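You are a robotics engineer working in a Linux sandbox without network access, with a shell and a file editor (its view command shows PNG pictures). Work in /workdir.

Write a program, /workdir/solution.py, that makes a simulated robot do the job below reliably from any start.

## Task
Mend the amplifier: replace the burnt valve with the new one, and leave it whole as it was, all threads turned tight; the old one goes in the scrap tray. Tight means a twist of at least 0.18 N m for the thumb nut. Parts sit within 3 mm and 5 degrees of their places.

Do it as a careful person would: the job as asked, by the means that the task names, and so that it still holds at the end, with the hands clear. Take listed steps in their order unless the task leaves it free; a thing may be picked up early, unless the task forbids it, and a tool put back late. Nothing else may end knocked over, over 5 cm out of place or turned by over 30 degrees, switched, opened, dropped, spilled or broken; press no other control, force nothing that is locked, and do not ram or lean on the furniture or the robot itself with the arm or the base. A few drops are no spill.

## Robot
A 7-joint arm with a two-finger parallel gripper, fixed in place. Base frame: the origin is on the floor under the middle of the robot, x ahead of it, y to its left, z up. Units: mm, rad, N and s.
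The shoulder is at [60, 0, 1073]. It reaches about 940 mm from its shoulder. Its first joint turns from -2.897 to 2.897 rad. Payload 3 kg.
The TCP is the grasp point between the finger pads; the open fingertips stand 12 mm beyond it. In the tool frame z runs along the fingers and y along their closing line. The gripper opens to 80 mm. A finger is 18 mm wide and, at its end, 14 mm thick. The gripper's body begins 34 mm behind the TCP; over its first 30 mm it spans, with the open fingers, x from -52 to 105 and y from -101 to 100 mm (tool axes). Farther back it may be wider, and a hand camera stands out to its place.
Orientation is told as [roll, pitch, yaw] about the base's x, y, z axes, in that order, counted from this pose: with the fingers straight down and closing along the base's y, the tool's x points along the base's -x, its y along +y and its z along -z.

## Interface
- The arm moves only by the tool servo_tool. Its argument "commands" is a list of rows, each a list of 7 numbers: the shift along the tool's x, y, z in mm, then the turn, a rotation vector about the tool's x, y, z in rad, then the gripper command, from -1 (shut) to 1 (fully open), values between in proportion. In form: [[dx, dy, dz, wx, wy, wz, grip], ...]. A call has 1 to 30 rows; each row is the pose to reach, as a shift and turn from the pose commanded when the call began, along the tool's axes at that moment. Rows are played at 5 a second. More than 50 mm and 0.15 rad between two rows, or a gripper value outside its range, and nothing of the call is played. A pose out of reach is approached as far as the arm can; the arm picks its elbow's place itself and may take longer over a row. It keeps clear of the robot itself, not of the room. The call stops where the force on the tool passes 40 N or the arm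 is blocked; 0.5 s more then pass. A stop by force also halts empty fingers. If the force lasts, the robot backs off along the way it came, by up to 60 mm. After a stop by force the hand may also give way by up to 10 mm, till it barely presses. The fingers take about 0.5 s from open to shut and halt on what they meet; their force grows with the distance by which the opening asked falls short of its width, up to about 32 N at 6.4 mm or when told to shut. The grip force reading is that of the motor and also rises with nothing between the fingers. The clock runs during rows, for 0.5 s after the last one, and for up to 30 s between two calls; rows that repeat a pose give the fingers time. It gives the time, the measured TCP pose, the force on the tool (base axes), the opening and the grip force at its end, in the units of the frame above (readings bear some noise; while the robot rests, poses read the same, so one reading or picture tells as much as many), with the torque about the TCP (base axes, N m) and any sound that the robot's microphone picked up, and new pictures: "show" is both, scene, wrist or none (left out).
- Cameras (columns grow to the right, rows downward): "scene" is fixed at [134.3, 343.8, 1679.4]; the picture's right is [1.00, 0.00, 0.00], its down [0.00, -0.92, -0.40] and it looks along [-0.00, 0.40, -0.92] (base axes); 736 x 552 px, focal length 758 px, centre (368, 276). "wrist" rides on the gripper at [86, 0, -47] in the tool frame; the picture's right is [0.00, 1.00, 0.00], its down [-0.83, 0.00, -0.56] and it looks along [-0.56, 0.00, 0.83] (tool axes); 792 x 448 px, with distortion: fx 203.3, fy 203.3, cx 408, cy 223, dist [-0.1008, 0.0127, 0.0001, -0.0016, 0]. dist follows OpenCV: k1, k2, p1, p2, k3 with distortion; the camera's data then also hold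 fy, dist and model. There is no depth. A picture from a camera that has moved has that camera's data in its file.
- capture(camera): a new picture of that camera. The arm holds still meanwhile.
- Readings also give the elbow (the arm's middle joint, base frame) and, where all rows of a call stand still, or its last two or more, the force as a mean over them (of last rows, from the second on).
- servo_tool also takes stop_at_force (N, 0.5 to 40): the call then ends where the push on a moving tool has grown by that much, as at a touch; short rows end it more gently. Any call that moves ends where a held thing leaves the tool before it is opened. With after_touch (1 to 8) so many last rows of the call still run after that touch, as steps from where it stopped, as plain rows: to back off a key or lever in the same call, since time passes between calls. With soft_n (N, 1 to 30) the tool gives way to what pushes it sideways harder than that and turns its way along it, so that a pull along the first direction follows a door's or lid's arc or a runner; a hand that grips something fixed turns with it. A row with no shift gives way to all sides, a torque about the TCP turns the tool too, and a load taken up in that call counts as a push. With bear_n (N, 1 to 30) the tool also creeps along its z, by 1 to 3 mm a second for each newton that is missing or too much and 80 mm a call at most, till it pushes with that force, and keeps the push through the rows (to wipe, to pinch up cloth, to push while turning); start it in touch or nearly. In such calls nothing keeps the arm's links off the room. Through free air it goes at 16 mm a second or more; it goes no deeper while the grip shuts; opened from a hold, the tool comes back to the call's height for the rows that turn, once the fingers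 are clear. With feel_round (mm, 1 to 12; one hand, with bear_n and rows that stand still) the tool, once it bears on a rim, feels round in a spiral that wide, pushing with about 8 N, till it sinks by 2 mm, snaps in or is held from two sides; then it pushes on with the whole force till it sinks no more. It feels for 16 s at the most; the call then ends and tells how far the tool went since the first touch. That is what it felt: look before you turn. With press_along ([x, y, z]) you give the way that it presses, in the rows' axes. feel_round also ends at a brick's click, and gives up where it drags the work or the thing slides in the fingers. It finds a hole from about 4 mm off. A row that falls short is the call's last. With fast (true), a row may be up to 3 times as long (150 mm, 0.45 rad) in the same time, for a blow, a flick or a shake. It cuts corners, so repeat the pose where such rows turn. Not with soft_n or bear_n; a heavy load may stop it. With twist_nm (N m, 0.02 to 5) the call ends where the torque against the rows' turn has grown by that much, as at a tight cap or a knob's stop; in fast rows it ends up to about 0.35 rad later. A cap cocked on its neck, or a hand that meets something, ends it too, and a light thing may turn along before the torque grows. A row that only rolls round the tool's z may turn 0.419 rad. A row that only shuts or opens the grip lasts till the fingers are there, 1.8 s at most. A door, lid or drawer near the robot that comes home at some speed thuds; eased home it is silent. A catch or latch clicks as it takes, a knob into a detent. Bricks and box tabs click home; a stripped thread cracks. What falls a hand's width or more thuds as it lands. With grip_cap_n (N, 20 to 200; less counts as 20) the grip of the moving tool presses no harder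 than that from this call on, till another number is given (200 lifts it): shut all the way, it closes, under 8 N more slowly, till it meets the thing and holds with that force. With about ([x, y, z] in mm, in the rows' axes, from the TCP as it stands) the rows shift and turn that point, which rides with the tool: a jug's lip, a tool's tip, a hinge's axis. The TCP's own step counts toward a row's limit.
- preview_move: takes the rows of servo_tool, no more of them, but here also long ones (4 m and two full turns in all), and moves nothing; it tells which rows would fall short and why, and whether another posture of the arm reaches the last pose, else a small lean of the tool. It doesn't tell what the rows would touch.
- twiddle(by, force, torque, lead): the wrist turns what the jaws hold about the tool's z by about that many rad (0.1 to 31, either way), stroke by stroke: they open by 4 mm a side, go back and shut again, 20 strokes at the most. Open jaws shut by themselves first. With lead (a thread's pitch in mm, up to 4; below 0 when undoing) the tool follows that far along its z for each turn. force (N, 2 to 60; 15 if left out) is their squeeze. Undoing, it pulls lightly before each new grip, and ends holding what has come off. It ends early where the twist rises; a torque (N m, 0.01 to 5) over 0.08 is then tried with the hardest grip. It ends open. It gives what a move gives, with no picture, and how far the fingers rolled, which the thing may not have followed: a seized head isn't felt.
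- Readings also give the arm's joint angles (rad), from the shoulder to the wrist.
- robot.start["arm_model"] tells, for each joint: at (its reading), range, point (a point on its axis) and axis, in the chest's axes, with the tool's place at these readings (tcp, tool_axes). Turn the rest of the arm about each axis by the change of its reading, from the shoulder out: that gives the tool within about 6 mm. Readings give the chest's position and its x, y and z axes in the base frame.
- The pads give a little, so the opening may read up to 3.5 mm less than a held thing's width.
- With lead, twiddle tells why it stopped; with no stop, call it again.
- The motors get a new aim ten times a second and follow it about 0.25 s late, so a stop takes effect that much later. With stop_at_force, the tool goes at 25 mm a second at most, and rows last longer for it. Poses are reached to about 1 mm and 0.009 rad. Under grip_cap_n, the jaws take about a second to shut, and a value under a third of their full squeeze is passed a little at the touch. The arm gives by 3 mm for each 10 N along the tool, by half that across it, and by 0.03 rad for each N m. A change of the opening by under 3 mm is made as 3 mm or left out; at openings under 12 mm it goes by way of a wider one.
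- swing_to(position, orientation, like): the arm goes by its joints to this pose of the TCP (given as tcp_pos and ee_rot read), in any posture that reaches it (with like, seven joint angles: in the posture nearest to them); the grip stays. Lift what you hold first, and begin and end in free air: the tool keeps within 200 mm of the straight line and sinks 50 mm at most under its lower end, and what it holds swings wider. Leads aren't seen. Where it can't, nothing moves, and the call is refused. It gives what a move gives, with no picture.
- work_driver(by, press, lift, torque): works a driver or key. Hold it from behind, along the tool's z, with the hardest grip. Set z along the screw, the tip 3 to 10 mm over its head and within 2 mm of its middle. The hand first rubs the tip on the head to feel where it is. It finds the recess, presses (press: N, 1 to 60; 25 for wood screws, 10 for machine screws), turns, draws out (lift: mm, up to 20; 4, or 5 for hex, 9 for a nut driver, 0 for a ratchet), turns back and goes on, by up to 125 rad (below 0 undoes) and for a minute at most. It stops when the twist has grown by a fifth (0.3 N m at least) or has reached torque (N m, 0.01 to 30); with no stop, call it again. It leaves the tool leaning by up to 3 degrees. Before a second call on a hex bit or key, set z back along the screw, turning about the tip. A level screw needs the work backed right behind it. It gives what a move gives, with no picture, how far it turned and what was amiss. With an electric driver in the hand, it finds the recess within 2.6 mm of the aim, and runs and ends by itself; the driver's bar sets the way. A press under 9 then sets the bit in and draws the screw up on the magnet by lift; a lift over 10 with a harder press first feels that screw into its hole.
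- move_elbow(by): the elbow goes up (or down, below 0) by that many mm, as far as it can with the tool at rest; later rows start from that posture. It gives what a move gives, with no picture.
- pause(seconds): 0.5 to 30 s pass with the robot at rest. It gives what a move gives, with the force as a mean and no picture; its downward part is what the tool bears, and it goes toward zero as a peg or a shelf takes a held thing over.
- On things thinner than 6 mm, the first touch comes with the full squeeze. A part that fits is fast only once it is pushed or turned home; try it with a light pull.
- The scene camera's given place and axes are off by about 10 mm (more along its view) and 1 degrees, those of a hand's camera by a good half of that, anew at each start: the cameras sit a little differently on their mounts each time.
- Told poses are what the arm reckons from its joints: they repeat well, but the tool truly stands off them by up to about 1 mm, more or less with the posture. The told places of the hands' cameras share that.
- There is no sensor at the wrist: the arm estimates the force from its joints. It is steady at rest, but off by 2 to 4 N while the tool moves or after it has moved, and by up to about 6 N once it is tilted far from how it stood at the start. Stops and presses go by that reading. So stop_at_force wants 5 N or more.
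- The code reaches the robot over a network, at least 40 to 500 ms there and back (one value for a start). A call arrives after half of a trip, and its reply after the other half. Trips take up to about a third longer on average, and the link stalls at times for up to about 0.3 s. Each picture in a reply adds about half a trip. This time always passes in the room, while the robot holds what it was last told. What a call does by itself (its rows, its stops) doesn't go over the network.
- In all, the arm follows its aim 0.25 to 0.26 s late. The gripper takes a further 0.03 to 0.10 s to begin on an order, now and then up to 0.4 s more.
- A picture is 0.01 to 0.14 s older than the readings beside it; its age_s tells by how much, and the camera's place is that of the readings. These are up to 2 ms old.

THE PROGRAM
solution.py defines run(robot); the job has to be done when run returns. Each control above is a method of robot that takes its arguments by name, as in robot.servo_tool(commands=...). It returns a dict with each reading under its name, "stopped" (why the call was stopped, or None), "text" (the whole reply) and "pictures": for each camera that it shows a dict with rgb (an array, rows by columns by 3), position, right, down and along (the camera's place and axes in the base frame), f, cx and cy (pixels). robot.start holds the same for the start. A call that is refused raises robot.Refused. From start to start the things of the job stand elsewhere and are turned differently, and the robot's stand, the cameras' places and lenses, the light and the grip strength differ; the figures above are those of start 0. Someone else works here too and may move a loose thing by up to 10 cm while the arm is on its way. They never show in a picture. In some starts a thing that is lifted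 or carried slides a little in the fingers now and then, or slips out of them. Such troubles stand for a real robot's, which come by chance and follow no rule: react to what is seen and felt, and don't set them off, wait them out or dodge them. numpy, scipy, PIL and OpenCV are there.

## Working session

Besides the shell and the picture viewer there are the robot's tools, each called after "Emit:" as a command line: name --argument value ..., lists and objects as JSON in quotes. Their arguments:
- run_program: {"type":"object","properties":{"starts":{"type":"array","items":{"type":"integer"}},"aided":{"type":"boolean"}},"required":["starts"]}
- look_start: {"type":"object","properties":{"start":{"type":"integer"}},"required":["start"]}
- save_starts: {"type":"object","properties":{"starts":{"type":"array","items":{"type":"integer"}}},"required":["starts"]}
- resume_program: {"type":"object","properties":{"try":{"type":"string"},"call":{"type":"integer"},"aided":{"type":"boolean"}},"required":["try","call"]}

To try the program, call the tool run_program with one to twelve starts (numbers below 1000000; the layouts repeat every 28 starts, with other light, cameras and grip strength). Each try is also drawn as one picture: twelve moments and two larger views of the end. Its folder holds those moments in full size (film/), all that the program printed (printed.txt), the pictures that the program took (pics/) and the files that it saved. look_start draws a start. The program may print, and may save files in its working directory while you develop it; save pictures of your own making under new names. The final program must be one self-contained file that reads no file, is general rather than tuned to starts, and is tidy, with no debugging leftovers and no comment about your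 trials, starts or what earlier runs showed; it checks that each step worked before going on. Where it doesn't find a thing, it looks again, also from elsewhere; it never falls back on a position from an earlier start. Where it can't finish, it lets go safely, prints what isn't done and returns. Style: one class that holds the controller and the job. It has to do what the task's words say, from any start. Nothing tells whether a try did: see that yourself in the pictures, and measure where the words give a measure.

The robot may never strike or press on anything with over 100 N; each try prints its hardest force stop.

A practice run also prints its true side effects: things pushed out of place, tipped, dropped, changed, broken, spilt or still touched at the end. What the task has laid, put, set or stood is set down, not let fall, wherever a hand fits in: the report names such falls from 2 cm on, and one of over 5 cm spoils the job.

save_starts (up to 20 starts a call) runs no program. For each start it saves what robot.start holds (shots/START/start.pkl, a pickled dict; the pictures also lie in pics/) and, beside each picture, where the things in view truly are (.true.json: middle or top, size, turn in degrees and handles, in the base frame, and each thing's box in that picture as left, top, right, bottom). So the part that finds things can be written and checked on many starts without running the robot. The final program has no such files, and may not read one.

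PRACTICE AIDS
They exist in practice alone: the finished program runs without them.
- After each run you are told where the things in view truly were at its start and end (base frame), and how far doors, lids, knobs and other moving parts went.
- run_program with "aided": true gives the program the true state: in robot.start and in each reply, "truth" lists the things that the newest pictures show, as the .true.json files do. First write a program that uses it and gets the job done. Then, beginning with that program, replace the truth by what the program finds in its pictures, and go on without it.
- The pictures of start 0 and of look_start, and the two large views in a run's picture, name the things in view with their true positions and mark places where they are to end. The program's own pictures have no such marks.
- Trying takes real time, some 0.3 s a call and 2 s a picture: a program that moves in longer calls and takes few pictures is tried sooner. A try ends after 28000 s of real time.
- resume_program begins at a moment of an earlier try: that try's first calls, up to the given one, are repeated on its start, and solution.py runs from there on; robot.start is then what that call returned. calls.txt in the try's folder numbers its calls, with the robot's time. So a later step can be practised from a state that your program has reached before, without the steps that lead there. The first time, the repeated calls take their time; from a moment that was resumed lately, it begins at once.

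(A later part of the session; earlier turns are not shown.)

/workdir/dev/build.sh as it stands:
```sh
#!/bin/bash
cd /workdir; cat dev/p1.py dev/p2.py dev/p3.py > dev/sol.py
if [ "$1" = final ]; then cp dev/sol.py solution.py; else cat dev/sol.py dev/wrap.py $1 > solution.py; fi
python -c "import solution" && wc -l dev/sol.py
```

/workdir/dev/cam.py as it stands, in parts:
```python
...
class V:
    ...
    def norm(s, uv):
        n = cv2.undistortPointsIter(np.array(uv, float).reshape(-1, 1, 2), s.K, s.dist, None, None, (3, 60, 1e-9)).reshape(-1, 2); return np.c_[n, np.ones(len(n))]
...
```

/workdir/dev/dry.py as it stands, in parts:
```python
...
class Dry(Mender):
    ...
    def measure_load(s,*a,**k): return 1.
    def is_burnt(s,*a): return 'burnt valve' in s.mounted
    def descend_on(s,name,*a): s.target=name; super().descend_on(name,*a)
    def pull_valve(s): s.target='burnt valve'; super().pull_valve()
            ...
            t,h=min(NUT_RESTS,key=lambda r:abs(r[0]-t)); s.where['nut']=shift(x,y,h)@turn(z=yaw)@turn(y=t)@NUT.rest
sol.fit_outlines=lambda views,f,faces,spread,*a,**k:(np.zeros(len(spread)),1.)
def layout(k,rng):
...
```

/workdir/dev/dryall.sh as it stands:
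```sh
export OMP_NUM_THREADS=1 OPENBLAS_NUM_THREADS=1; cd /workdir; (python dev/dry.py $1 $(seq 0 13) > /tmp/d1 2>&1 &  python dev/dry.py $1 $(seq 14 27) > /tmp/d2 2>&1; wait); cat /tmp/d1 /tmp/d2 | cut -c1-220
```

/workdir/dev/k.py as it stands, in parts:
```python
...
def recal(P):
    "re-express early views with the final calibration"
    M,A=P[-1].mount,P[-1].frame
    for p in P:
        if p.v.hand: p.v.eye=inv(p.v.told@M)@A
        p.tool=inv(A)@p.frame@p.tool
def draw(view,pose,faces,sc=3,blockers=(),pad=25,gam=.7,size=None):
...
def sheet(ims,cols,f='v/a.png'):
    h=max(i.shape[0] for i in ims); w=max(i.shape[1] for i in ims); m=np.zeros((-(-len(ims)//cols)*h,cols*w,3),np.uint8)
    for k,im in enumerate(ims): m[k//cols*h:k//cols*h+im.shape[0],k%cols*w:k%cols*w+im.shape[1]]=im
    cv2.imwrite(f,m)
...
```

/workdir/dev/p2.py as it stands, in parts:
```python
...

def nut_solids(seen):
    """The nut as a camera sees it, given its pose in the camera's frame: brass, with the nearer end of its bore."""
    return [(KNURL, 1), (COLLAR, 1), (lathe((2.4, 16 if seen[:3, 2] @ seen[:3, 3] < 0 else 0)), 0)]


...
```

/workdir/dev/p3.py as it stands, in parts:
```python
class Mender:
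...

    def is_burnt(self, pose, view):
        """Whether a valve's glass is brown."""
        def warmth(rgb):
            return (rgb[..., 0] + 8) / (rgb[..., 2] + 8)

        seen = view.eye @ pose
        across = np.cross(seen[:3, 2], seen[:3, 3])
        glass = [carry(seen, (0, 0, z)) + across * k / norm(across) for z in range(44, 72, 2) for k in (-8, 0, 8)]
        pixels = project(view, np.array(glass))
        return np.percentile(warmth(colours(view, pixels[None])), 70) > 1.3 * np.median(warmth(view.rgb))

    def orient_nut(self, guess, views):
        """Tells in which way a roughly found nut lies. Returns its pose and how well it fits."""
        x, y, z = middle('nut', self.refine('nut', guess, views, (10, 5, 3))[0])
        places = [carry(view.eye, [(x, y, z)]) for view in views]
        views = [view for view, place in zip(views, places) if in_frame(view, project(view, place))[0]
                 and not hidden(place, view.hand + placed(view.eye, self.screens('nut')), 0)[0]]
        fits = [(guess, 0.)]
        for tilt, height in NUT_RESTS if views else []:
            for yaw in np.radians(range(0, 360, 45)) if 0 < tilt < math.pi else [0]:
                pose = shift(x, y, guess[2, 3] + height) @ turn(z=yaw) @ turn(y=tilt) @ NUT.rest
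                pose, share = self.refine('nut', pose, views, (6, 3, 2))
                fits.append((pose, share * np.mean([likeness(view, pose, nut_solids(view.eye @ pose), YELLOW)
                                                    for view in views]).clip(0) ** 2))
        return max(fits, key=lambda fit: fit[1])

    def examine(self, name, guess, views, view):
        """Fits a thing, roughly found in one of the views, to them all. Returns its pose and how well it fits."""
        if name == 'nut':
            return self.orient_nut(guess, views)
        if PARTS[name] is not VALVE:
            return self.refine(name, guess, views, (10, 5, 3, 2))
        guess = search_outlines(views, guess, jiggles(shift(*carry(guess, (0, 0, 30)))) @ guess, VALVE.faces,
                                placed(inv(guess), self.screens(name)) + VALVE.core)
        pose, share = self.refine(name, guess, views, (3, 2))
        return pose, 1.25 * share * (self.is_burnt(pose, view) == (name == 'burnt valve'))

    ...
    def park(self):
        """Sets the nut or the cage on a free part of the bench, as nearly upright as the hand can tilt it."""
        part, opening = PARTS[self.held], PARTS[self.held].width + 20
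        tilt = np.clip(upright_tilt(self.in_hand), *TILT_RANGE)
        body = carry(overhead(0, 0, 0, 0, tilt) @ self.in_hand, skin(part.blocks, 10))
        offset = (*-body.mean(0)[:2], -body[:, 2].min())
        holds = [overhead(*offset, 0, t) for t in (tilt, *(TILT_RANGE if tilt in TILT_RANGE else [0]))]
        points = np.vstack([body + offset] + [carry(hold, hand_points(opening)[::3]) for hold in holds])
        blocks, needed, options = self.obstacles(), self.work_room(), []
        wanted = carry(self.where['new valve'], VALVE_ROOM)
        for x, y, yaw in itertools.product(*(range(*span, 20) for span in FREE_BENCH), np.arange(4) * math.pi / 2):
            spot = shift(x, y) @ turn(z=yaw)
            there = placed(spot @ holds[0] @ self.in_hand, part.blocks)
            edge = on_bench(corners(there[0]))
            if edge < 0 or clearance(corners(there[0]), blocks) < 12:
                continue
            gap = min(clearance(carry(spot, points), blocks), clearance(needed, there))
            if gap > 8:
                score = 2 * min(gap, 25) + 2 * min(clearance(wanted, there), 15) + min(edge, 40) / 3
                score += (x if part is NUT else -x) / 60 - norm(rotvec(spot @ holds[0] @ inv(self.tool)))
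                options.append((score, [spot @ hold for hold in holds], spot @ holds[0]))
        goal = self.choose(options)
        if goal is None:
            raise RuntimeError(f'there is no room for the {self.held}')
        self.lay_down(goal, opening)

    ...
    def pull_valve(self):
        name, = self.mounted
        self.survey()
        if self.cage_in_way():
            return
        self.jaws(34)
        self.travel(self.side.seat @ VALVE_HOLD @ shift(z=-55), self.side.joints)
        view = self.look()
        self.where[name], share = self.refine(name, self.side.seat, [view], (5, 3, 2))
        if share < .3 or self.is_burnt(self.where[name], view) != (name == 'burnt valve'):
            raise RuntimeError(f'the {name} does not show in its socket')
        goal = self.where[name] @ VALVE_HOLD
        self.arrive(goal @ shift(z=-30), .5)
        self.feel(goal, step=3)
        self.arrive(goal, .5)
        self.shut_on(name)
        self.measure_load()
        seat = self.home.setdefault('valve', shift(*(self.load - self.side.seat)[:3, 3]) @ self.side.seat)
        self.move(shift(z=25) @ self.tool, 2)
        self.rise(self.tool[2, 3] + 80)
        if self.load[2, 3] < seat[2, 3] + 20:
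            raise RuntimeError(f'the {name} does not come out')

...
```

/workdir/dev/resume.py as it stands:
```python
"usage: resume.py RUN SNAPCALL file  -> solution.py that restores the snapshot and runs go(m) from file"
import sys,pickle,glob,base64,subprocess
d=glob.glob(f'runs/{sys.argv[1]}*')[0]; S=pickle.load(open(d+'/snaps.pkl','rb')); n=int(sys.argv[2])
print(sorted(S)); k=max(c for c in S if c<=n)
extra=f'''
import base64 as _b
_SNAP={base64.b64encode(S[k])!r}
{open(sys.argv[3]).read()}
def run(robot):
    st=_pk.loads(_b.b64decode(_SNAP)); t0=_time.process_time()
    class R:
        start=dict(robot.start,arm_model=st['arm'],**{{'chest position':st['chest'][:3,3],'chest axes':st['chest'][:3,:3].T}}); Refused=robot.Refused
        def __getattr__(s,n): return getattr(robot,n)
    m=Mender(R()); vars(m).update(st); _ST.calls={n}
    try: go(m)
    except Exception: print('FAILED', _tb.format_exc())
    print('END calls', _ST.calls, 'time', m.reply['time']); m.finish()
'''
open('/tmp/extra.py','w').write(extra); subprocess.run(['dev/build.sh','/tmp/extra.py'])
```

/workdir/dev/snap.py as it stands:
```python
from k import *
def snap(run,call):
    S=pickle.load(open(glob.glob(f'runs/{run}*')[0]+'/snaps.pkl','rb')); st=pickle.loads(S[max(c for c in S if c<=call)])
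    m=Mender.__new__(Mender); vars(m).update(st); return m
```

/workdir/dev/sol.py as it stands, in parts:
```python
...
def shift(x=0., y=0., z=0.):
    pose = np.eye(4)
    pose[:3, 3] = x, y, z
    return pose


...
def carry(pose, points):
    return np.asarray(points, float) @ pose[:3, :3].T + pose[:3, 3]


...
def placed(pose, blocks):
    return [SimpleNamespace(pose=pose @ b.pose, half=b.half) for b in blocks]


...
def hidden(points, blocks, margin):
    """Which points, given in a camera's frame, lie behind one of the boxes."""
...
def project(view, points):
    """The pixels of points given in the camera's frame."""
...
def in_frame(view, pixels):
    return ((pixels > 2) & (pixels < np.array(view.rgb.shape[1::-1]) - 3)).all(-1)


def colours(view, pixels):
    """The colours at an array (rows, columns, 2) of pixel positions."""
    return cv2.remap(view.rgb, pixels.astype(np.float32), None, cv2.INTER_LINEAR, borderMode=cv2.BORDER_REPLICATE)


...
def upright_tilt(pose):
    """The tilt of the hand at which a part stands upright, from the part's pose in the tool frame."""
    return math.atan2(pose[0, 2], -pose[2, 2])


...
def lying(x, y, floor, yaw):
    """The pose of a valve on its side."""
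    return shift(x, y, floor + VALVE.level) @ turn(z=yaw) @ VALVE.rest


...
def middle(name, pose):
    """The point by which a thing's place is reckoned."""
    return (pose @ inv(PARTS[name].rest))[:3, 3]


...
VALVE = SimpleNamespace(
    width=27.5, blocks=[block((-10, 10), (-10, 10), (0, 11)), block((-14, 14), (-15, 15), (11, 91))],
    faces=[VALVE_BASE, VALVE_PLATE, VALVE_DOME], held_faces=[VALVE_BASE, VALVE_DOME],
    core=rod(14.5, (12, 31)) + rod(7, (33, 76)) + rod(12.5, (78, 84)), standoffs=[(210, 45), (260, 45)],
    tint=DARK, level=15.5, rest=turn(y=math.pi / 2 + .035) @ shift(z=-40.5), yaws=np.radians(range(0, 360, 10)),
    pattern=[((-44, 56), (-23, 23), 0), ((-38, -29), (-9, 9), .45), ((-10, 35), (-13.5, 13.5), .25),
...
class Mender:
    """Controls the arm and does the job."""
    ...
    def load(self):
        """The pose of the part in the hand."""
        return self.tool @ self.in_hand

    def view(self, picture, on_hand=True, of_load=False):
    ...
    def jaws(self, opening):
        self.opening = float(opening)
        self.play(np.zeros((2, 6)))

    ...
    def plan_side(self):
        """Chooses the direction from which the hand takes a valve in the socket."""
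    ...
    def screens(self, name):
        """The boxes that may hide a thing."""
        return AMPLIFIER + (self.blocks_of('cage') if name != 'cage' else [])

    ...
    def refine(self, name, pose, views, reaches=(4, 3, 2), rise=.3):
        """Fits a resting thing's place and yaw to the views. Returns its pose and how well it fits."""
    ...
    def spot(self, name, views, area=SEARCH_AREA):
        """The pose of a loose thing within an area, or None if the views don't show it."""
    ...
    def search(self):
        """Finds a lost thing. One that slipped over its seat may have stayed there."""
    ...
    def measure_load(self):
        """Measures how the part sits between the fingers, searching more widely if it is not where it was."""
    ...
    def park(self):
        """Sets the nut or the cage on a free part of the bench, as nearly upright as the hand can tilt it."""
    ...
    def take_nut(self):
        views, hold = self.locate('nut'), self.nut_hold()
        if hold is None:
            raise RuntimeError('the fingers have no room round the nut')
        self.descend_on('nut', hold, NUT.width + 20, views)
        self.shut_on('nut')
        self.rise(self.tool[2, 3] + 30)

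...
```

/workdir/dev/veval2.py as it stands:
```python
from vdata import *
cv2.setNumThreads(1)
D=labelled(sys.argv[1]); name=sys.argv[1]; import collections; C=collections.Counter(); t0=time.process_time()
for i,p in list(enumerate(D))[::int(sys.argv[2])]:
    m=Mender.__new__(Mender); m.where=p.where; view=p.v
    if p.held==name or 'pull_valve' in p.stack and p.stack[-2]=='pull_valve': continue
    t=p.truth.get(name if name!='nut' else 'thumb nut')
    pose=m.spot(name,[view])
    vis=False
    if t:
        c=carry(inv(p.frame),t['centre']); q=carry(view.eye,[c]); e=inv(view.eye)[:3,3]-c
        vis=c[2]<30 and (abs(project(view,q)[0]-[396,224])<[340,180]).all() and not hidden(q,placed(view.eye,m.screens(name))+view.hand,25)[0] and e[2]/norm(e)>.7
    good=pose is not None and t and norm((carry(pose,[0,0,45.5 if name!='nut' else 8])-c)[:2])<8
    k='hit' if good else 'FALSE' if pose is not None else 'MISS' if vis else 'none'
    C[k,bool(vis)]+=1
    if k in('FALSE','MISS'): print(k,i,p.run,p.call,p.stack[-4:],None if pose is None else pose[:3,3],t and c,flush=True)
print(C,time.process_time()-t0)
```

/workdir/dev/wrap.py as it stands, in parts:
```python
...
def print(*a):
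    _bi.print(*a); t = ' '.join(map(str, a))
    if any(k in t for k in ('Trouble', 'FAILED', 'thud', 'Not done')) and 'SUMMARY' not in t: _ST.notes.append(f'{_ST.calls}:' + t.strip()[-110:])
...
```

```bash
cd /workdir; cat > /tmp/t3.py <<'E'
import sys; sys.path.insert(0,'dev')
from snap import *
P=load('023_start51'); recal(P); m=snap('023_start51',115); ims=[]
ex=m.examine
def examine(name,guess,views,view):
    pose,fit=ex(name,guess,views,view)
    seen=view.eye@pose; across=np.cross(seen[:3,2],seen[:3,3]); glass=[carry(seen,(0,0,z))+across*k/norm(across) for z in range(44,72,2) for k in(-8,0,8)]
    w=lambda r:(r[...,0]+8)/(r[...,2]+8); c=w(colours(view,project(view,np.array(glass))[None]))
    print('   ',middle(name,pose)[:2],round(math.degrees(math.atan2(pose[1,2],pose[0,2]))),'fit',round(fit,2),'share',round(m.refine(name,pose,views,(2,))[1],2),'warm',np.percentile(c,[30,50,70]),'cast',np.median(w(view.rgb)))
    return pose,fit
m.examine=examine
for i,p in enumerate(P):
    if p.call in (74,113,169,175,18,12):
        print(p.call); pose=m.spot('new valve',[p.v]); print(pose is not None and middle('new valve',pose))
        im=draw(p.v,p.v.eye@(pose if pose is not None else lying(296,27,0,np.radians(324))),VALVE.faces,size=400,pad=50); ims.append(im)
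sheet(ims,3)
E
OMP_NUM_THREADS=1 python /tmp/t3.py
```

```text
12
    [ 454.26 -127.17] 57 fit 0.3 share 0.23 warm [1.15 1.16 1.22] cast 1.2564102
    [243.47 124.83] 70 fit 0.0 share 0.32 warm [2.79 4.38 4.89] cast 1.2564102
    [270.75  49.79] 133 fit 0.0 share 0.49 warm [1.19 1.24 1.96] cast 1.2564102
False
18
    [278.11  26.91] 50 fit 0.61 share 0.51 warm [1.23 1.24 1.27] cast 1.2606384
    [302.18  23.37] -38 fit 0.73 share 0.6 warm [1.18 1.19 1.35] cast 1.2606384
    [271.11  51.  ] 133 fit 0.0 share 0.6 warm [1.2  1.77 4.63] cast 1.2606384
[302.18  23.37  15.5 ]
74
    [277.39  26.8 ] 50 fit 0.57 share 0.47 warm [1.22 1.23 1.28] cast 1.2562814
    [297.76  21.3 ] -49 fit 0.0 share 0.55 warm [1.21 1.46 2.04] cast 1.2562814
    [272.29  50.26] 131 fit 0.0 share 0.59 warm [1.24 1.77 4.74] cast 1.2562814
[277.39  26.8   15.49]
113
    [298.33  21.17] -47 fit 0.0 share 0.53 warm [1.19 1.43 1.97] cast 1.2598039
    [277.56  27.47] 48 fit 0.54 share 0.43 warm [1.22 1.24 1.29] cast 1.2598039
    [271.43  50.05] 132 fit 0.0 share 0.6 warm [1.22 1.63 4.81] cast 1.2598039
False
169
    [324.65  96.54] -17 fit 0.0 share 0.59 warm [2.28 3.62 5.71] cast 1.2625
    [276.27  28.53] 48 fit 0.64 share 0.55 warm [1.21 1.23 1.25] cast 1.2625
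    [298.11  20.88] -49 fit 0.0 share 0.57 warm [1.22 1.56 2.14] cast 1.2625
[276.27  28.53  15.49]
175
    [297.42  21.19] -50 fit 0.0 share 0.54 warm [1.19 1.43 2.09] cast 1.2651515
    [327.83  85.09] 11 fit 0.0 share 0.58 warm [3.59 4.17 5.62] cast 1.2651515
    [297.69  40.78] 34 fit 0.73 share 0.53 warm [1.23 1.26 1.32] cast 1.2651515
[297.69  40.78  15.51]
```

View /workdir/v/a.png

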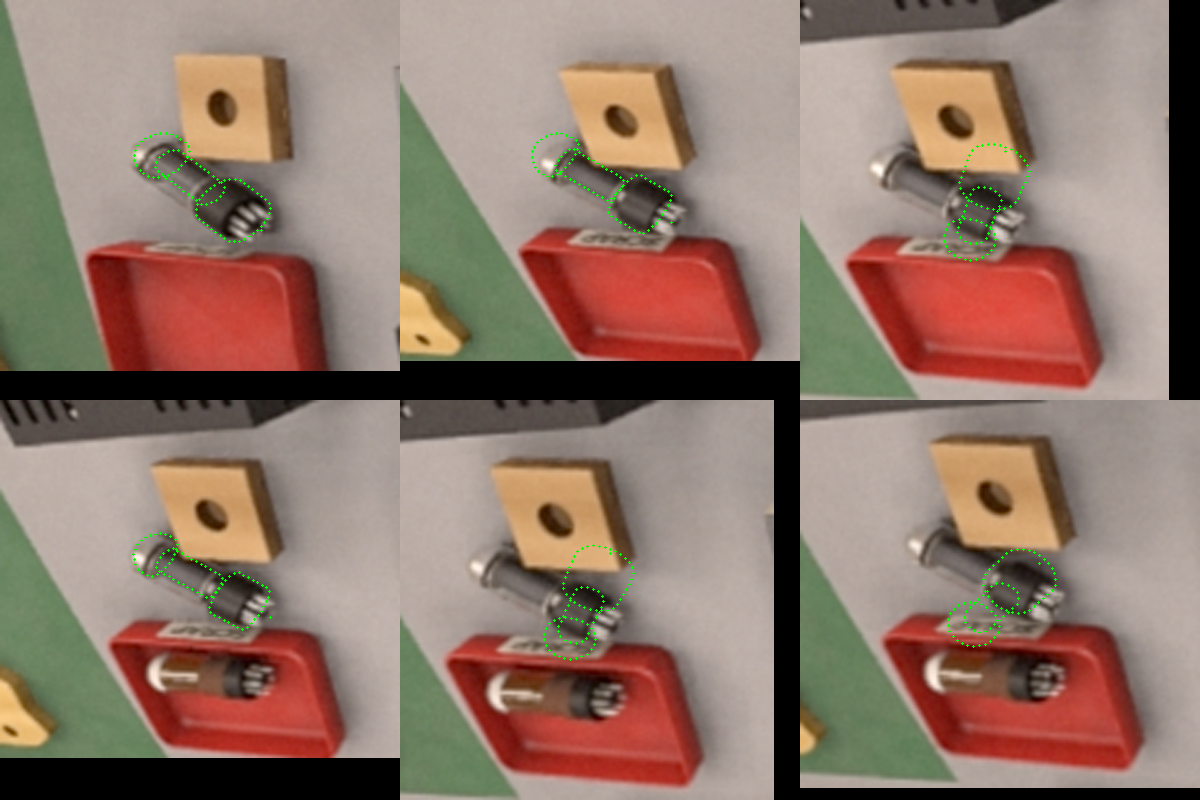

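```bash
cd /workdir; cat > /tmp/t4.py <<'E'
import sys; sys.path.insert(0,'dev')
from snap import *
import os
R=[]
def feats(pose,view):
    seen=view.eye@pose; across=np.cross(seen[:3,2],seen[:3,3]); across/=norm(across)
    g=np.array([[carry(seen,(0,0,z))+across*k for z in range(44,72,2)] for k in(-9,-6,-3,0,3,6,9)])
    px=project(view,g.reshape(-1,3))
    if not in_frame(view,px).all() or hidden(g.reshape(-1,3),view.hand,2).any(): return None
    w=lambda r:(r[...,0]+8)/(r[...,2]+8)
    return w(colours(view,px.reshape(7,-1,2)))/np.median(w(view.rgb))
for d in sorted(glob.glob('runs/02[03]_start*')):
    P=load(d[5:]); 
    if len(P)<12: continue
    recal(P)
    for p in P:
        if not p.v.hand or p.call<12: continue
        m=Mender.__new__(Mender); m.where=p.where
        for name in('new valve','burnt valve'):
            t=p.truth.get(name)
            if not t or p.held==name or name not in p.where: continue
            c=carry(inv(P[-1].frame),t['centre']); w=p.where[name]
            if t['tilt']<10:
                if p.stack[-2:]!=['scrap_valve','pull_valve'] and p.stack[-1]!='pull_valve': continue
            if norm(carry(w,[0,0,45.5])-c)>14: continue
            w=shift(*(c-carry(w,[0,0,45.5]))[:2])@w
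            if t['tilt']>10 and hidden(carry(p.v.eye@w,[[0,0,44],[0,0,72]]),placed(p.v.eye,m.screens(name)),8).any(): continue
            e=inv(p.v.eye)[:3,3]-c
            if t['tilt']>10 and e[2]/norm(e)<.6: continue
            f=feats(w,p.v)
            if f is not None: R.append((name,t['tilt']<10,d[5:],p.call,f))
pickle.dump(R,open('/tmp/col.pkl','wb'))
for nm,F in dict(p70=lambda f:np.percentile(f[[0,3,6]],70),med=lambda f:np.median(f),p60=lambda f:np.percentile(f,60),mid=lambda f:np.median(f[1:6]),mid70=lambda f:np.percentile(f[1:6],70)).items():
    print(nm)
    for key in (('new valve',False),('burnt valve',False),('burnt valve',True)):
        v=np.array([F(r[4]) for r in R if r[:2]==key]); print('  ',key,len(v),np.percentile(v,[0,2,10,50,90,98,100]))
E
OMP_NUM_THREADS=1 python /tmp/t4.py
```

```text
p70
   ('new valve', False) 137 [0.9  0.91 0.94 0.98 1.03 1.11 1.15]
   ('burnt valve', False) 146 [0.93 1.13 2.12 2.92 3.53 4.12 4.46]
   ('burnt valve', True) 15 [1.58 1.59 1.6  1.68 1.86 1.92 1.94]
med
   ('new valve', False) 137 [0.88 0.9  0.92 0.95 0.99 1.07 1.09]
   ('burnt valve', False) 146 [0.85 1.12 1.84 2.45 2.88 3.03 3.69]
   ('burnt valve', True) 15 [1.42 1.42 1.45 1.54 1.74 1.84 1.87]
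p60
   ('new valve', False) 137 [0.89 0.91 0.93 0.96 1.01 1.08 1.1 ]
   ('burnt valve', False) 146 [0.87 1.13 1.88 2.63 3.   3.38 3.98]
   ('burnt valve', True) 15 [1.44 1.46 1.51 1.61 1.83 1.9  1.91]
mid
   ('new valve', False) 137 [0.87 0.9  0.92 0.94 0.99 1.06 1.09]
   ('burnt valve', False) 146 [0.85 1.12 1.8  2.38 2.85 3.08 3.74]
   ('burnt valve', True) 15 [1.37 1.38 1.44 1.57 1.82 1.88 1.89]
mid70
   ('new valve', False) 137 [0.9  0.92 0.94 0.97 1.03 1.09 1.13]
   ('burnt valve', False) 146 [0.89 1.13 1.86 2.7  3.11 3.8  4.28]
   ('burnt valve', True) 15 [1.45 1.46 1.51 1.72 1.98 2.01 2.01]
```

```bash
cd /workdir; python - <<'E'
s=open('dev/p3.py').read()
def rep(a,b):
    global s
    assert s.count(a)==1,(a,s.count(a)); s=s.replace(a,b)
a=s.index("    def is_burnt(self"); b=s.index("    def orient_nut(self")
s=s[:a]+s[b:]
rep("(self.is_burnt(pose, view) == (name == 'burnt valve'))","((brownness(view, pose) > 1.4) == (name == 'burnt valve'))")
rep("if share < .3 or self.is_burnt(self.where[name], view) != (name == 'burnt valve'):","if share < .3 or name == 'burnt valve' and brownness(view, self.where[name]) < 1.15:")
open('dev/p3.py','w').write(s)
s=open('dev/p2.py').read()
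rep('''def nut_solids(seen):''','''def brownness(view, pose):
    """The ratio of red to blue in a valve's glass, against that of the whole picture."""
    seen = view.eye @ pose
    across = np.cross(seen[:3, 2], seen[:3, 3])
    glass = [[carry(seen, (0, 0, z)) + across * k / norm(across) for z in range(44, 72, 2) for k in range(-6, 7, 3)]]
    inside, whole = (np.median((rgb[..., 0] + 8) / (rgb[..., 2] + 8))
                     for rgb in (colours(view, project(view, np.vstack(glass))[None]), view.rgb))
    return inside / whole


def nut_solids(seen):''')
s=s.replace("glass = [[carry(seen, (0, 0, z)) + across * k / norm(across) for z in range(44, 72, 2) for k in range(-6, 7, 3)]]","glass = [carry(seen, (0, 0, z)) + across * k / norm(across) for z in range(44, 72, 2) for k in range(-6, 7, 3)]").replace("np.vstack(glass))[None]","np.array(glass))[None]")
open('dev/p2.py','w').write(s)
s=open('dev/dry.py').read()
s=s.replace("    def is_burnt(s,*a): return 'burnt valve' in s.mounted\n","").replace("sol.fit_outlines=","sol.brownness=lambda *a:2\nsol.fit_outlines=")
open('dev/dry.py','w').write(s)
E
dev/build.sh; OMP_NUM_THREADS=1 timeout 560 python dev/veval2.py 'nut' 3
```

```text
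1454 dev/sol.py
FALSE 15 020_start0 146 ['locate', 'look_at', '<genexpr>', 'look_from'] [ 386.86 -133.19   16.06] [ 376.34 -134.45    9.09]
FALSE 33 020_start19 76 ['locate', 'look_at', '<genexpr>', 'look_from'] [ 169.96 -142.53   16.  ] [ 173.34 -135.21    9.32]
FALSE 357 023_start47 133 ['locate', 'guesses', '<genexpr>', 'look_from'] [ 382.11 -139.55    3.56] [ 375.07 -134.8    10.29]
FALSE 525 023_start55 74 ['scrap_valve', 'survey', '<genexpr>', 'look_from'] [ 383.53 -136.28   16.02] [ 375.72 -134.45    9.05]
Counter({('none', False): 78, ('hit', False): 52, ('hit', True): 32, ('FALSE', False): 3, ('FALSE', True): 1}) 325.885032668
```

```bash
cd /workdir; cat > /tmp/go.py <<'E'
def go(m):
    m.side=None; m.plan_side(); m.lost={'nut'}; m.where['nut']=shift(170,-130); m.mounted={'cage','burnt valve'}; m.held=None
    m.opening=45.; m.jaws(45)
    m.search()
    for i in range(4):
        m.take_nut(); print('tilt in hand', upright_tilt(m.in_hand))
        m.measure_load()
        if abs(upright_tilt(m.in_hand))<.1: break
        m.park()
E
python dev/resume.py 023_start41 45 /tmp/go.py; sed -n 40,50p runs/023_start41/calls.txt | cut -c1-150
```

```text
1454 dev/sol.py
[0, 20, 37, 40, 41, 45, 59, 69, 84, 92, 97, 113, 128, 133, 146, 147, 152, 156, 174, 189, 210, 225, 242, 254, 265, 291, 413, 415, 427, 447, 570, 572, 583, 602, 720, 722]
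40 259.9 s swing_to
41 262.9 s servo_tool
42 266.4 s swing_to
43 266.5 s capture
44 269.1 s swing_to
45 269.2 s capture
46 277.8 s swing_to
47 277.9 s capture
48 280.5 s swing_to
49 280.6 s capture
50 283.0 s servo_tool
```

Emit:
resume_program --try "023_start41" --call 45 --aided true

```text
start 41: the program ran to its end; ended at 404 s after 75 calls; force stops 0; side effects: va nut is still touched; picture: runs/030_start41/film.png
truly, at the start (base frame, mm): valve cage middle [103.0, 683.0, 844.0], turned -45.0 degrees; rectifier middle [78.0, 709.0, 828.0], turned -45.0 degrees; new valve middle [181.0, 455.0, 755.0], turned 149.0 degrees; thumb nut middle [103.0, 683.0, 898.0], turned -45.0 degrees; burnt valve middle [129.0, 658.0, 833.0], turned -45.0 degrees; scrap top [317.0, 536.0, 744.0], turned -45.0 degrees; valve holder middle [227.0, 424.0, 749.0], turned -32.0 degrees
truly, at the end (base frame, mm): valve cage middle [103.0, 683.0, 844.0], turned -45.0 degrees; rectifier middle [78.0, 709.0, 828.0], turned -45.0 degrees; new valve middle [181.0, 455.0, 755.0], turned 149.0 degrees; thumb nut middle [-107.0, 653.0, 779.0], turned -1.0 degrees; burnt valve middle [129.0, 658.0, 833.0], turned -45.0 degrees; scrap top [317.0, 536.0, 744.0], turned -45.0 degrees; amplifier chassis middle [128.0, 707.0, 821.0], turned -45.0 degrees; valve holder middle [227.0, 424.0, 749.0], turned -32.0 degrees; scrap tray middle [317.0, 536.0, 755.0], turned -45.0 degrees
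45 t269 > plan_side []
46 t273 > search []
46 t273 > locate ['nut']
   50 spot nut [176.0,-139.6,16.2] err [-0.1,0.8,-2.1] tilt 180 vs 180.0
50 t278 > take_nut []
50 t278 > locate ['nut']
   54 spot nut [176.1,-139.6,16.3] err [-0.1,0.8,-2.0] tilt 180 vs 180.0
   57 confirm nut share 0.77 err [-0.1,0.4,-1.6] tilt 180 vs 180.0
   60 feel False at [175.7,-140.7,18.4] goal [176.1,-140.0,17.6] F [-1.3, -1.2, -0.3]
tilt in hand -2.268588714817807
   64 measure_load nut share 0.85 moved [0.2,0.0,0.5] [0.0,-2.2,0.0] w 25.0 err [0.3,-1.1,-2.0] tilt 179 vs 177.8
64 t306 > park []
   70 feel False at [-76.2,-175.4,27.1] goal [-75.7,-175.0,26.2] F [0.4, 2.4, 1.2]
   72 feel True at [-75.7,-174.8,17.3] goal [-75.7,-175.0,2.2] F [0.4, 1.8, 3.2]
   73 let_go tool [-75.7,-174.8,17.3]
74 t328 > take_nut []
74 t328 > locate ['nut']
   79 spot nut [-74.0,-179.7,12.5] err [0.0,0.2,-2.8] tilt 90 vs 90.0
   83 confirm nut share 0.76 err [-0.1,0.3,-2.7] tilt 90 vs 90.0
   88 feel False at [-85.4,-180.8,17.3] goal [-85.0,-180.3,17.1] F [-0.8, -0.9, -2.1]
tilt in hand -0.6967875039801359
   94 measure_load nut share 0.68 moved [1.8,0.0,-1.4] [0.0,1.3,0.0] w 25.2 err [0.1,-0.7,-0.3] tilt 90 vs 91.1
94 t354 > park []
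   99 feel False at [-125.9,-174.5,25.6] goal [-126.3,-175.0,25.7] F [-0.9, 0.7, -2.8]
   102 feel True at [-126.3,-174.6,16.3] goal [-126.3,-175.0,1.7] F [-0.9, -0.8, -0.9]
   103 let_go tool [-126.3,-174.6,16.3]
104 t379 > take_nut []
104 t379 > locate ['nut']
   109 spot nut [-126.9,-171.6,-0.1] err [0.4,0.4,-2.3] tilt 0 vs 0.0
   112 confirm nut share 0.97 err [0.3,0.5,-2.4] tilt 0 vs 0.0
   114 feel False at [-126.5,-171.4,16.4] goal [-126.9,-171.5,16.9] F [0.4, 1.0, 0.0]
tilt in hand -1.2246467991473535e-16
   120 measure_load nut share 0.57 moved [0.4,0.0,-1.5] [0.0,-2.4,0.0] w 25.4 err [0.6,-0.6,-1.7] tilt 0 vs 2.4
END calls 120 time 403.9
```

```bash
cd /workdir; sed -i 's|15) + min(edge, 40) / 3|15) + min(edge, 40) / 2|' dev/p3.py; dev/build.sh
```

```text
1454 dev/sol.py
```

Emit:
run_program --starts '[29,40,41,45,47,50,51,55]' --aided true

```text
start 29: the program ran to its end; ended at 831 s after 291 calls; force stops 0; side effects: none; picture: runs/031_start29/film.png
truly, at the start (base frame, mm): valve cage middle [174.0, 612.0, 844.0], turned -45.0 degrees; rectifier middle [148.0, 638.0, 828.0], turned -45.0 degrees; new valve middle [309.0, 369.0, 755.0], turned 44.0 degrees; thumb nut middle [174.0, 612.0, 898.0], turned -45.0 degrees; burnt valve middle [199.0, 587.0, 833.0], turned -45.0 degrees; scrap top [387.0, 465.0, 744.0], turned -45.0 degrees; amplifier chassis middle [198.0, 637.0, 821.0], turned -45.0 degrees
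truly, at the end (base frame, mm): valve cage middle [174.0, 612.0, 844.0], turned -45.0 degrees; rectifier middle [148.0, 638.0, 828.0], turned -45.0 degrees; new valve middle [199.0, 588.0, 833.0], turned -68.0 degrees; thumb nut middle [174.0, 612.0, 898.0], turned -98.0 degrees; burnt valve middle [393.0, 457.0, 759.0], turned -131.0 degrees; scrap top [388.0, 465.0, 744.0], turned -45.0 degrees; amplifier chassis middle [198.0, 637.0, 821.0], turned -45.0 degrees; leaflet middle [456.0, 675.0, 873.0], turned -46.0 degrees; scrap tray middle [388.0, 465.0, 755.0], turned -45.0 degrees; valve holder middle [257.0, 359.0, 749.0], turned -64.0 degrees
                                                                                                                                                                                                                                                                                                                                                                                                                                                                                                                                                                                                                                                                                                                                                                                                                                                                                                                                                                                                                                                                                                                                                                                                                                                                                                                                                                                                                                                                                                                                                                                                                                                                                                                                                                                                          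                                                                                                                                                                                                                                                                                                                                                                                                                                                                                                                                                                                                                                                                                                                                     
SUMMARY [] fitted ['cage', 'new valve', 'nut'] True

start 40: the program ran to its end; ended at 1117 s after 329 calls; force stops 2, the hardest at 40 N; side effects: none; picture: runs/031_start40/film.png
truly, at the start (base frame, mm): valve cage middle [506.0, -209.0, 844.0], turned -135.0 degrees; rectifier middle [532.0, -184.0, 828.0], turned -135.0 degrees; new valve middle [453.0, -134.0, 755.0], turned -28.0 degrees; thumb nut middle [506.0, -209.0, 898.0], turned -135.0 degrees; burnt valve middle [481.0, -235.0, 833.0], turned -135.0 degrees; scrap top [359.0, -423.0, 744.0], turned -135.0 degrees; scrap tray middle [359.0, -423.0, 755.0], turned -135.0 degrees; valve holder middle [281.0, -296.0, 749.0], turned -135.0 degrees; machine head middle [72.0, -464.0, 764.0], turned -143.0 degrees; amplifier chassis middle [531.0, -234.0, 821.0], turned -135.0 degrees
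truly, at the end (base frame, mm): valve cage middle [506.0, -208.0, 844.0], turned -135.0 degrees; rectifier middle [531.0, -184.0, 828.0], turned -135.0 degrees; new valve middle [481.0, -234.0, 833.0], turned -166.0 degrees; thumb nut middle [506.0, -209.0, 898.0], turned 0.0 degrees; burnt valve middle [368.0, -424.0, 759.0], turned -136.0 degrees; scrap top [359.0, -423.0, 744.0], turned -135.0 degrees; amplifier chassis middle [530.0, -233.0, 821.0], turned -135.0 degrees; valve holder middle [281.0, -296.0, 749.0], turned -135.0 degrees; leaflet middle [675.0, -487.0, 873.0], turned -145.0 degrees; scrap tray middle [359.0, -423.0, 755.0], turned -135.0 degrees
                                                                                                                                                                                                                                                                                                                                                                                                                                                                                                                                                                                                                                                                                                                                                                                                                                                                                                                                                                                                                                                                                                                                                                                                                                                                                                                                                                                                                                                                                                                                                                                                                                                                                                                                                                                          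                                                                                                                                                                                                                                                                                                                                                                                                                                                                                                                                                                                                                                                   
SUMMARY ['153:Trouble: the fingers missed the new valve.', '173:Trouble: the fingers missed the new valve.'] fitted ['cage', 'new valve', 'nut'] True

start 41: the program ran to its end; ended at 863 s after 318 calls; force stops 0; side effects: none; picture: runs/031_start41/film.png
truly, at the start (base frame, mm): valve cage middle [103.0, 683.0, 844.0], turned -45.0 degrees; rectifier middle [78.0, 709.0, 828.0], turned -45.0 degrees; new valve middle [181.0, 455.0, 755.0], turned 149.0 degrees; thumb nut middle [103.0, 683.0, 898.0], turned -45.0 degrees; burnt valve middle [129.0, 658.0, 833.0], turned -45.0 degrees; scrap top [317.0, 536.0, 744.0], turned -45.0 degrees; valve holder middle [227.0, 424.0, 749.0], turned -32.0 degrees
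truly, at the end (base frame, mm): valve cage middle [103.0, 684.0, 844.0], turned -45.0 degrees; rectifier middle [78.0, 708.0, 828.0], turned -45.0 degrees; new valve middle [129.0, 658.0, 833.0], turned -171.0 degrees; thumb nut middle [103.0, 683.0, 898.0], turned 91.0 degrees; burnt valve middle [317.0, 520.0, 759.0], turned -136.0 degrees; scrap top [317.0, 536.0, 744.0], turned -45.0 degrees; amplifier chassis middle [128.0, 707.0, 821.0], turned -45.0 degrees; scrap tray middle [317.0, 536.0, 755.0], turned -45.0 degrees; valve holder middle [226.0, 425.0, 749.0], turned -31.0 degrees; leaflet middle [461.0, 817.0, 873.0], turned -53.0 degrees
                                                                                                                                                                                                                                                                                                                                                                                                                                                                                                                                                                                                                                                                                                                                                                                                                                                                                                                                                                                                                                                                                                                                                                                                                                                                                                                                                                                                                                                                                                                                                                                                                                                                                                                                                                                                           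                                                                                                                                                                                                                                                                                                                                                                                                                                                                                                                                                                                                                                                                                                                                    
SUMMARY [] fitted ['cage', 'new valve', 'nut'] True

start 45: the program ran to its end; ended at 900 s after 302 calls; force stops 0; side effects: none; picture: runs/031_start45/film.png
truly, at the start (base frame, mm): valve cage middle [310.0, -556.0, 844.0], turned 180.0 degrees; rectifier middle [346.0, -556.0, 828.0], turned -180.0 degrees; new valve middle [89.0, -559.0, 755.0], turned 133.0 degrees; thumb nut middle [310.0, -556.0, 898.0], turned -180.0 degrees; burnt valve middle [274.0, -556.0, 833.0], turned -180.0 degrees; scrap top [232.0, -432.0, 744.0], turned -2.0 degrees; valve holder middle [90.0, -458.0, 749.0], turned 180.0 degrees; scrap tray middle [232.0, -432.0, 755.0], turned -2.0 degrees
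truly, at the end (base frame, mm): valve cage middle [310.0, -556.0, 844.0], turned -180.0 degrees; rectifier middle [346.0, -555.0, 828.0], turned -180.0 degrees; new valve middle [274.0, -556.0, 833.0], turned 140.0 degrees; thumb nut middle [310.0, -555.0, 898.0], turned -33.0 degrees; burnt valve middle [215.0, -440.0, 759.0], turned -167.0 degrees; scrap top [232.0, -432.0, 744.0], turned -2.0 degrees; amplifier chassis middle [310.0, -590.0, 821.0], turned -180.0 degrees; scrap tray middle [232.0, -432.0, 755.0], turned -2.0 degrees; valve holder middle [90.0, -458.0, 749.0], turned 180.0 degrees; leaflet middle [184.0, -877.0, 873.0], turned 173.0 degrees
                                                                                                                                                                                                                                                                                                                                                                                                                                                                                                                                                                                                                                                                                                                                                                                                                                                                                                                                                                                                                                                                                                                                                                                                                                                                                                                                                                                                                                                                                                                                                                                                                                                                                                                                                                                                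                                                                                                                                                                                                                                                                                                                                                                                                                                                                                                                                                                                                                                                                                                                                               
SUMMARY [] fitted ['cage', 'new valve', 'nut'] True

start 47: the program ran to its end; ended at 806 s after 322 calls; force stops 0; side effects: none; picture: runs/031_start47/film.png
truly, at the start (base frame, mm): valve cage middle [139.0, 648.0, 844.0], turned -45.0 degrees; rectifier middle [113.0, 673.0, 828.0], turned -45.0 degrees; new valve middle [302.0, 329.0, 755.0], turned 164.0 degrees; thumb nut middle [139.0, 648.0, 898.0], turned -45.0 degrees; burnt valve middle [164.0, 622.0, 833.0], turned -45.0 degrees; scrap top [352.0, 501.0, 744.0], turned -45.0 degrees
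truly, at the end (base frame, mm): valve cage middle [138.0, 648.0, 844.0], turned -45.0 degrees; rectifier middle [113.0, 673.0, 828.0], turned -45.0 degrees; new valve middle [165.0, 623.0, 833.0], turned -126.0 degrees; thumb nut middle [139.0, 648.0, 898.0], turned -153.0 degrees; burnt valve middle [358.0, 490.0, 759.0], turned -135.0 degrees; scrap top [352.0, 501.0, 744.0], turned -45.0 degrees; amplifier chassis middle [163.0, 672.0, 821.0], turned -45.0 degrees; scrap tray middle [352.0, 501.0, 755.0], turned -45.0 degrees; valve holder middle [269.0, 372.0, 749.0], turned -19.0 degrees; leaflet middle [474.0, 827.0, 873.0], turned -44.0 degrees
                                                                                                                                                                                                                                                                                                                                                                                                                                                                                                                                                                                                                                                                                                                                                                                                                                                                                                                                                                                                                                                                                                                                                                                                                                                                                                                                                                                                                                                                                                                                                                                                                                                                                                                                                                                                        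                                                                                                                                                                                                                                                                                                                                                                                                                                                                                                                                                                                                                                                                                      
SUMMARY ['204:Trouble: the nut is no longer where it was.'] fitted ['cage', 'new valve', 'nut'] True

start 50: the program ran to its end; ended at 934 s after 294 calls; force stops 0; side effects: none; picture: runs/031_start50/film.png
truly, at the start (base frame, mm): valve cage middle [506.0, 260.0, 844.0], turned -90.0 degrees; rectifier middle [506.0, 296.0, 828.0], turned -90.0 degrees; new valve middle [356.0, 12.0, 755.0], turned 113.0 degrees; thumb nut middle [506.0, 260.0, 898.0], turned -90.0 degrees; burnt valve middle [506.0, 224.0, 833.0], turned -90.0 degrees; scrap top [553.0, 5.0, 744.0], turned -90.0 degrees; valve holder middle [421.0, -30.0, 749.0], turned -118.0 degrees; scrap tray middle [553.0, 5.0, 755.0], turned -90.0 degrees; amplifier chassis middle [540.0, 260.0, 821.0], turned -90.0 degrees; machine head middle [379.0, -227.0, 764.0], turned -98.0 degrees
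truly, at the end (base frame, mm): valve cage middle [505.0, 260.0, 844.0], turned -90.0 degrees; rectifier middle [505.0, 296.0, 828.0], turned -90.0 degrees; new valve middle [506.0, 224.0, 833.0], turned -70.0 degrees; thumb nut middle [505.0, 260.0, 898.0], turned -82.0 degrees; burnt valve middle [552.0, -5.0, 759.0], turned -176.0 degrees; scrap top [553.0, 5.0, 744.0], turned -90.0 degrees; amplifier chassis middle [540.0, 260.0, 821.0], turned -90.0 degrees; scrap tray middle [553.0, 5.0, 755.0], turned -90.0 degrees; leaflet middle [801.0, 106.0, 873.0], turned -96.0 degrees; valve holder middle [421.0, -30.0, 749.0], turned -118.0 degrees
                                                                                                                                                                                                                                                                                                                                                                                                                                                                                                                                                                                                                                                                                                                                                                                                                                                                                                                                                                                                                                                                                                                                                                                                                                                                                                                                                                                                                                                                                                                                                                                                                                                                                                                                                                                                              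                                                                                                                                                                                                                                                                                                                                                                                                                                                                                                                                                                                                                                                                                                                                 
SUMMARY [] fitted ['cage', 'new valve', 'nut'] True

start 51: the program ran to its end; ended at 954 s after 319 calls; force stops 0; side effects: none; picture: runs/031_start51/film.png
truly, at the start (base frame, mm): valve cage middle [556.0, 410.0, 844.0], turned -90.0 degrees; rectifier middle [556.0, 446.0, 828.0], turned -90.0 degrees; new valve middle [580.0, 108.0, 755.0], turned 158.0 degrees; thumb nut middle [556.0, 410.0, 898.0], turned -90.0 degrees; burnt valve middle [556.0, 374.0, 833.0], turned -90.0 degrees; scrap top [675.0, 91.0, 744.0], turned -95.0 degrees; machine head middle [429.0, -77.0, 764.0], turned -98.0 degrees; valve holder middle [533.0, 137.0, 749.0], turned -95.0 degrees; machine head middle [429.0, -150.0, 764.0], turned -85.0 degrees
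truly, at the end (base frame, mm): valve cage middle [555.0, 410.0, 844.0], turned -90.0 degrees; rectifier middle [556.0, 446.0, 828.0], turned -90.0 degrees; new valve middle [557.0, 374.0, 833.0], turned 176.0 degrees; thumb nut middle [556.0, 410.0, 898.0], turned 42.0 degrees; burnt valve middle [656.0, 82.0, 759.0], turned 176.0 degrees; scrap top [675.0, 91.0, 744.0], turned -95.0 degrees; amplifier chassis middle [590.0, 410.0, 821.0], turned -90.0 degrees; valve holder middle [533.0, 137.0, 749.0], turned -95.0 degrees; leaflet middle [907.0, 261.0, 873.0], turned -95.0 degrees; scrap tray middle [675.0, 91.0, 755.0], turned -95.0 degrees
                                                                                                                                                                                                                                                                                                                                                                                                                                                                                                                                                                                                                                                                                                                                                                                                                                                                                                                                                                                                                                                                                                                                                                                                                                                                                                                                                                                                                                                                                                                                                                                                                                                                                                                                                                                                               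                                                                                                                                                                                                                                                                                                                                                                                                                                                                                                                                                                                                                                                                                
SUMMARY ['130:Trouble: the fingers missed the new valve.'] fitted ['cage', 'new valve', 'nut'] True

start 55: the program ran to its end; ended at 774 s after 296 calls; force stops 0; side effects: none; picture: runs/031_start55/film.png
truly, at the start (base frame, mm): valve cage middle [174.0, 683.0, 844.0], turned -45.0 degrees; rectifier middle [148.0, 709.0, 828.0], turned -45.0 degrees; new valve middle [118.0, 547.0, 755.0], turned -64.0 degrees; thumb nut middle [174.0, 683.0, 898.0], turned -45.0 degrees; burnt valve middle [199.0, 658.0, 833.0], turned -45.0 degrees; scrap top [387.0, 536.0, 744.0], turned -45.0 degrees
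truly, at the end (base frame, mm): valve cage middle [173.0, 683.0, 844.0], turned -45.0 degrees; rectifier middle [148.0, 708.0, 828.0], turned -45.0 degrees; new valve middle [199.0, 659.0, 833.0], turned -73.0 degrees; thumb nut middle [174.0, 683.0, 898.0], turned 86.0 degrees; burnt valve middle [395.0, 525.0, 759.0], turned -132.0 degrees; scrap top [388.0, 536.0, 744.0], turned -45.0 degrees; amplifier chassis middle [198.0, 707.0, 821.0], turned -45.0 degrees; valve holder middle [260.0, 458.0, 749.0], turned -45.0 degrees; leaflet middle [475.0, 802.0, 873.0], turned -45.0 degrees; scrap tray middle [388.0, 536.0, 755.0], turned -45.0 degrees
                                                                                                                                                                                                                                                                                                                                                                                                                                                                                                                                                                                                                                                                                                                                                                                                                                                                                                                                                                                                                                                                                                                                                                                                                                                                                                                                                                                                                                                                                                                                                                                                                                                                                                                                                                                                           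                                                                                                                                                                                                                                                                                                                                                                                                                                                                                                                                                                                                                                                                                                                                    
SUMMARY [] fitted ['cage', 'new valve', 'nut'] True
```

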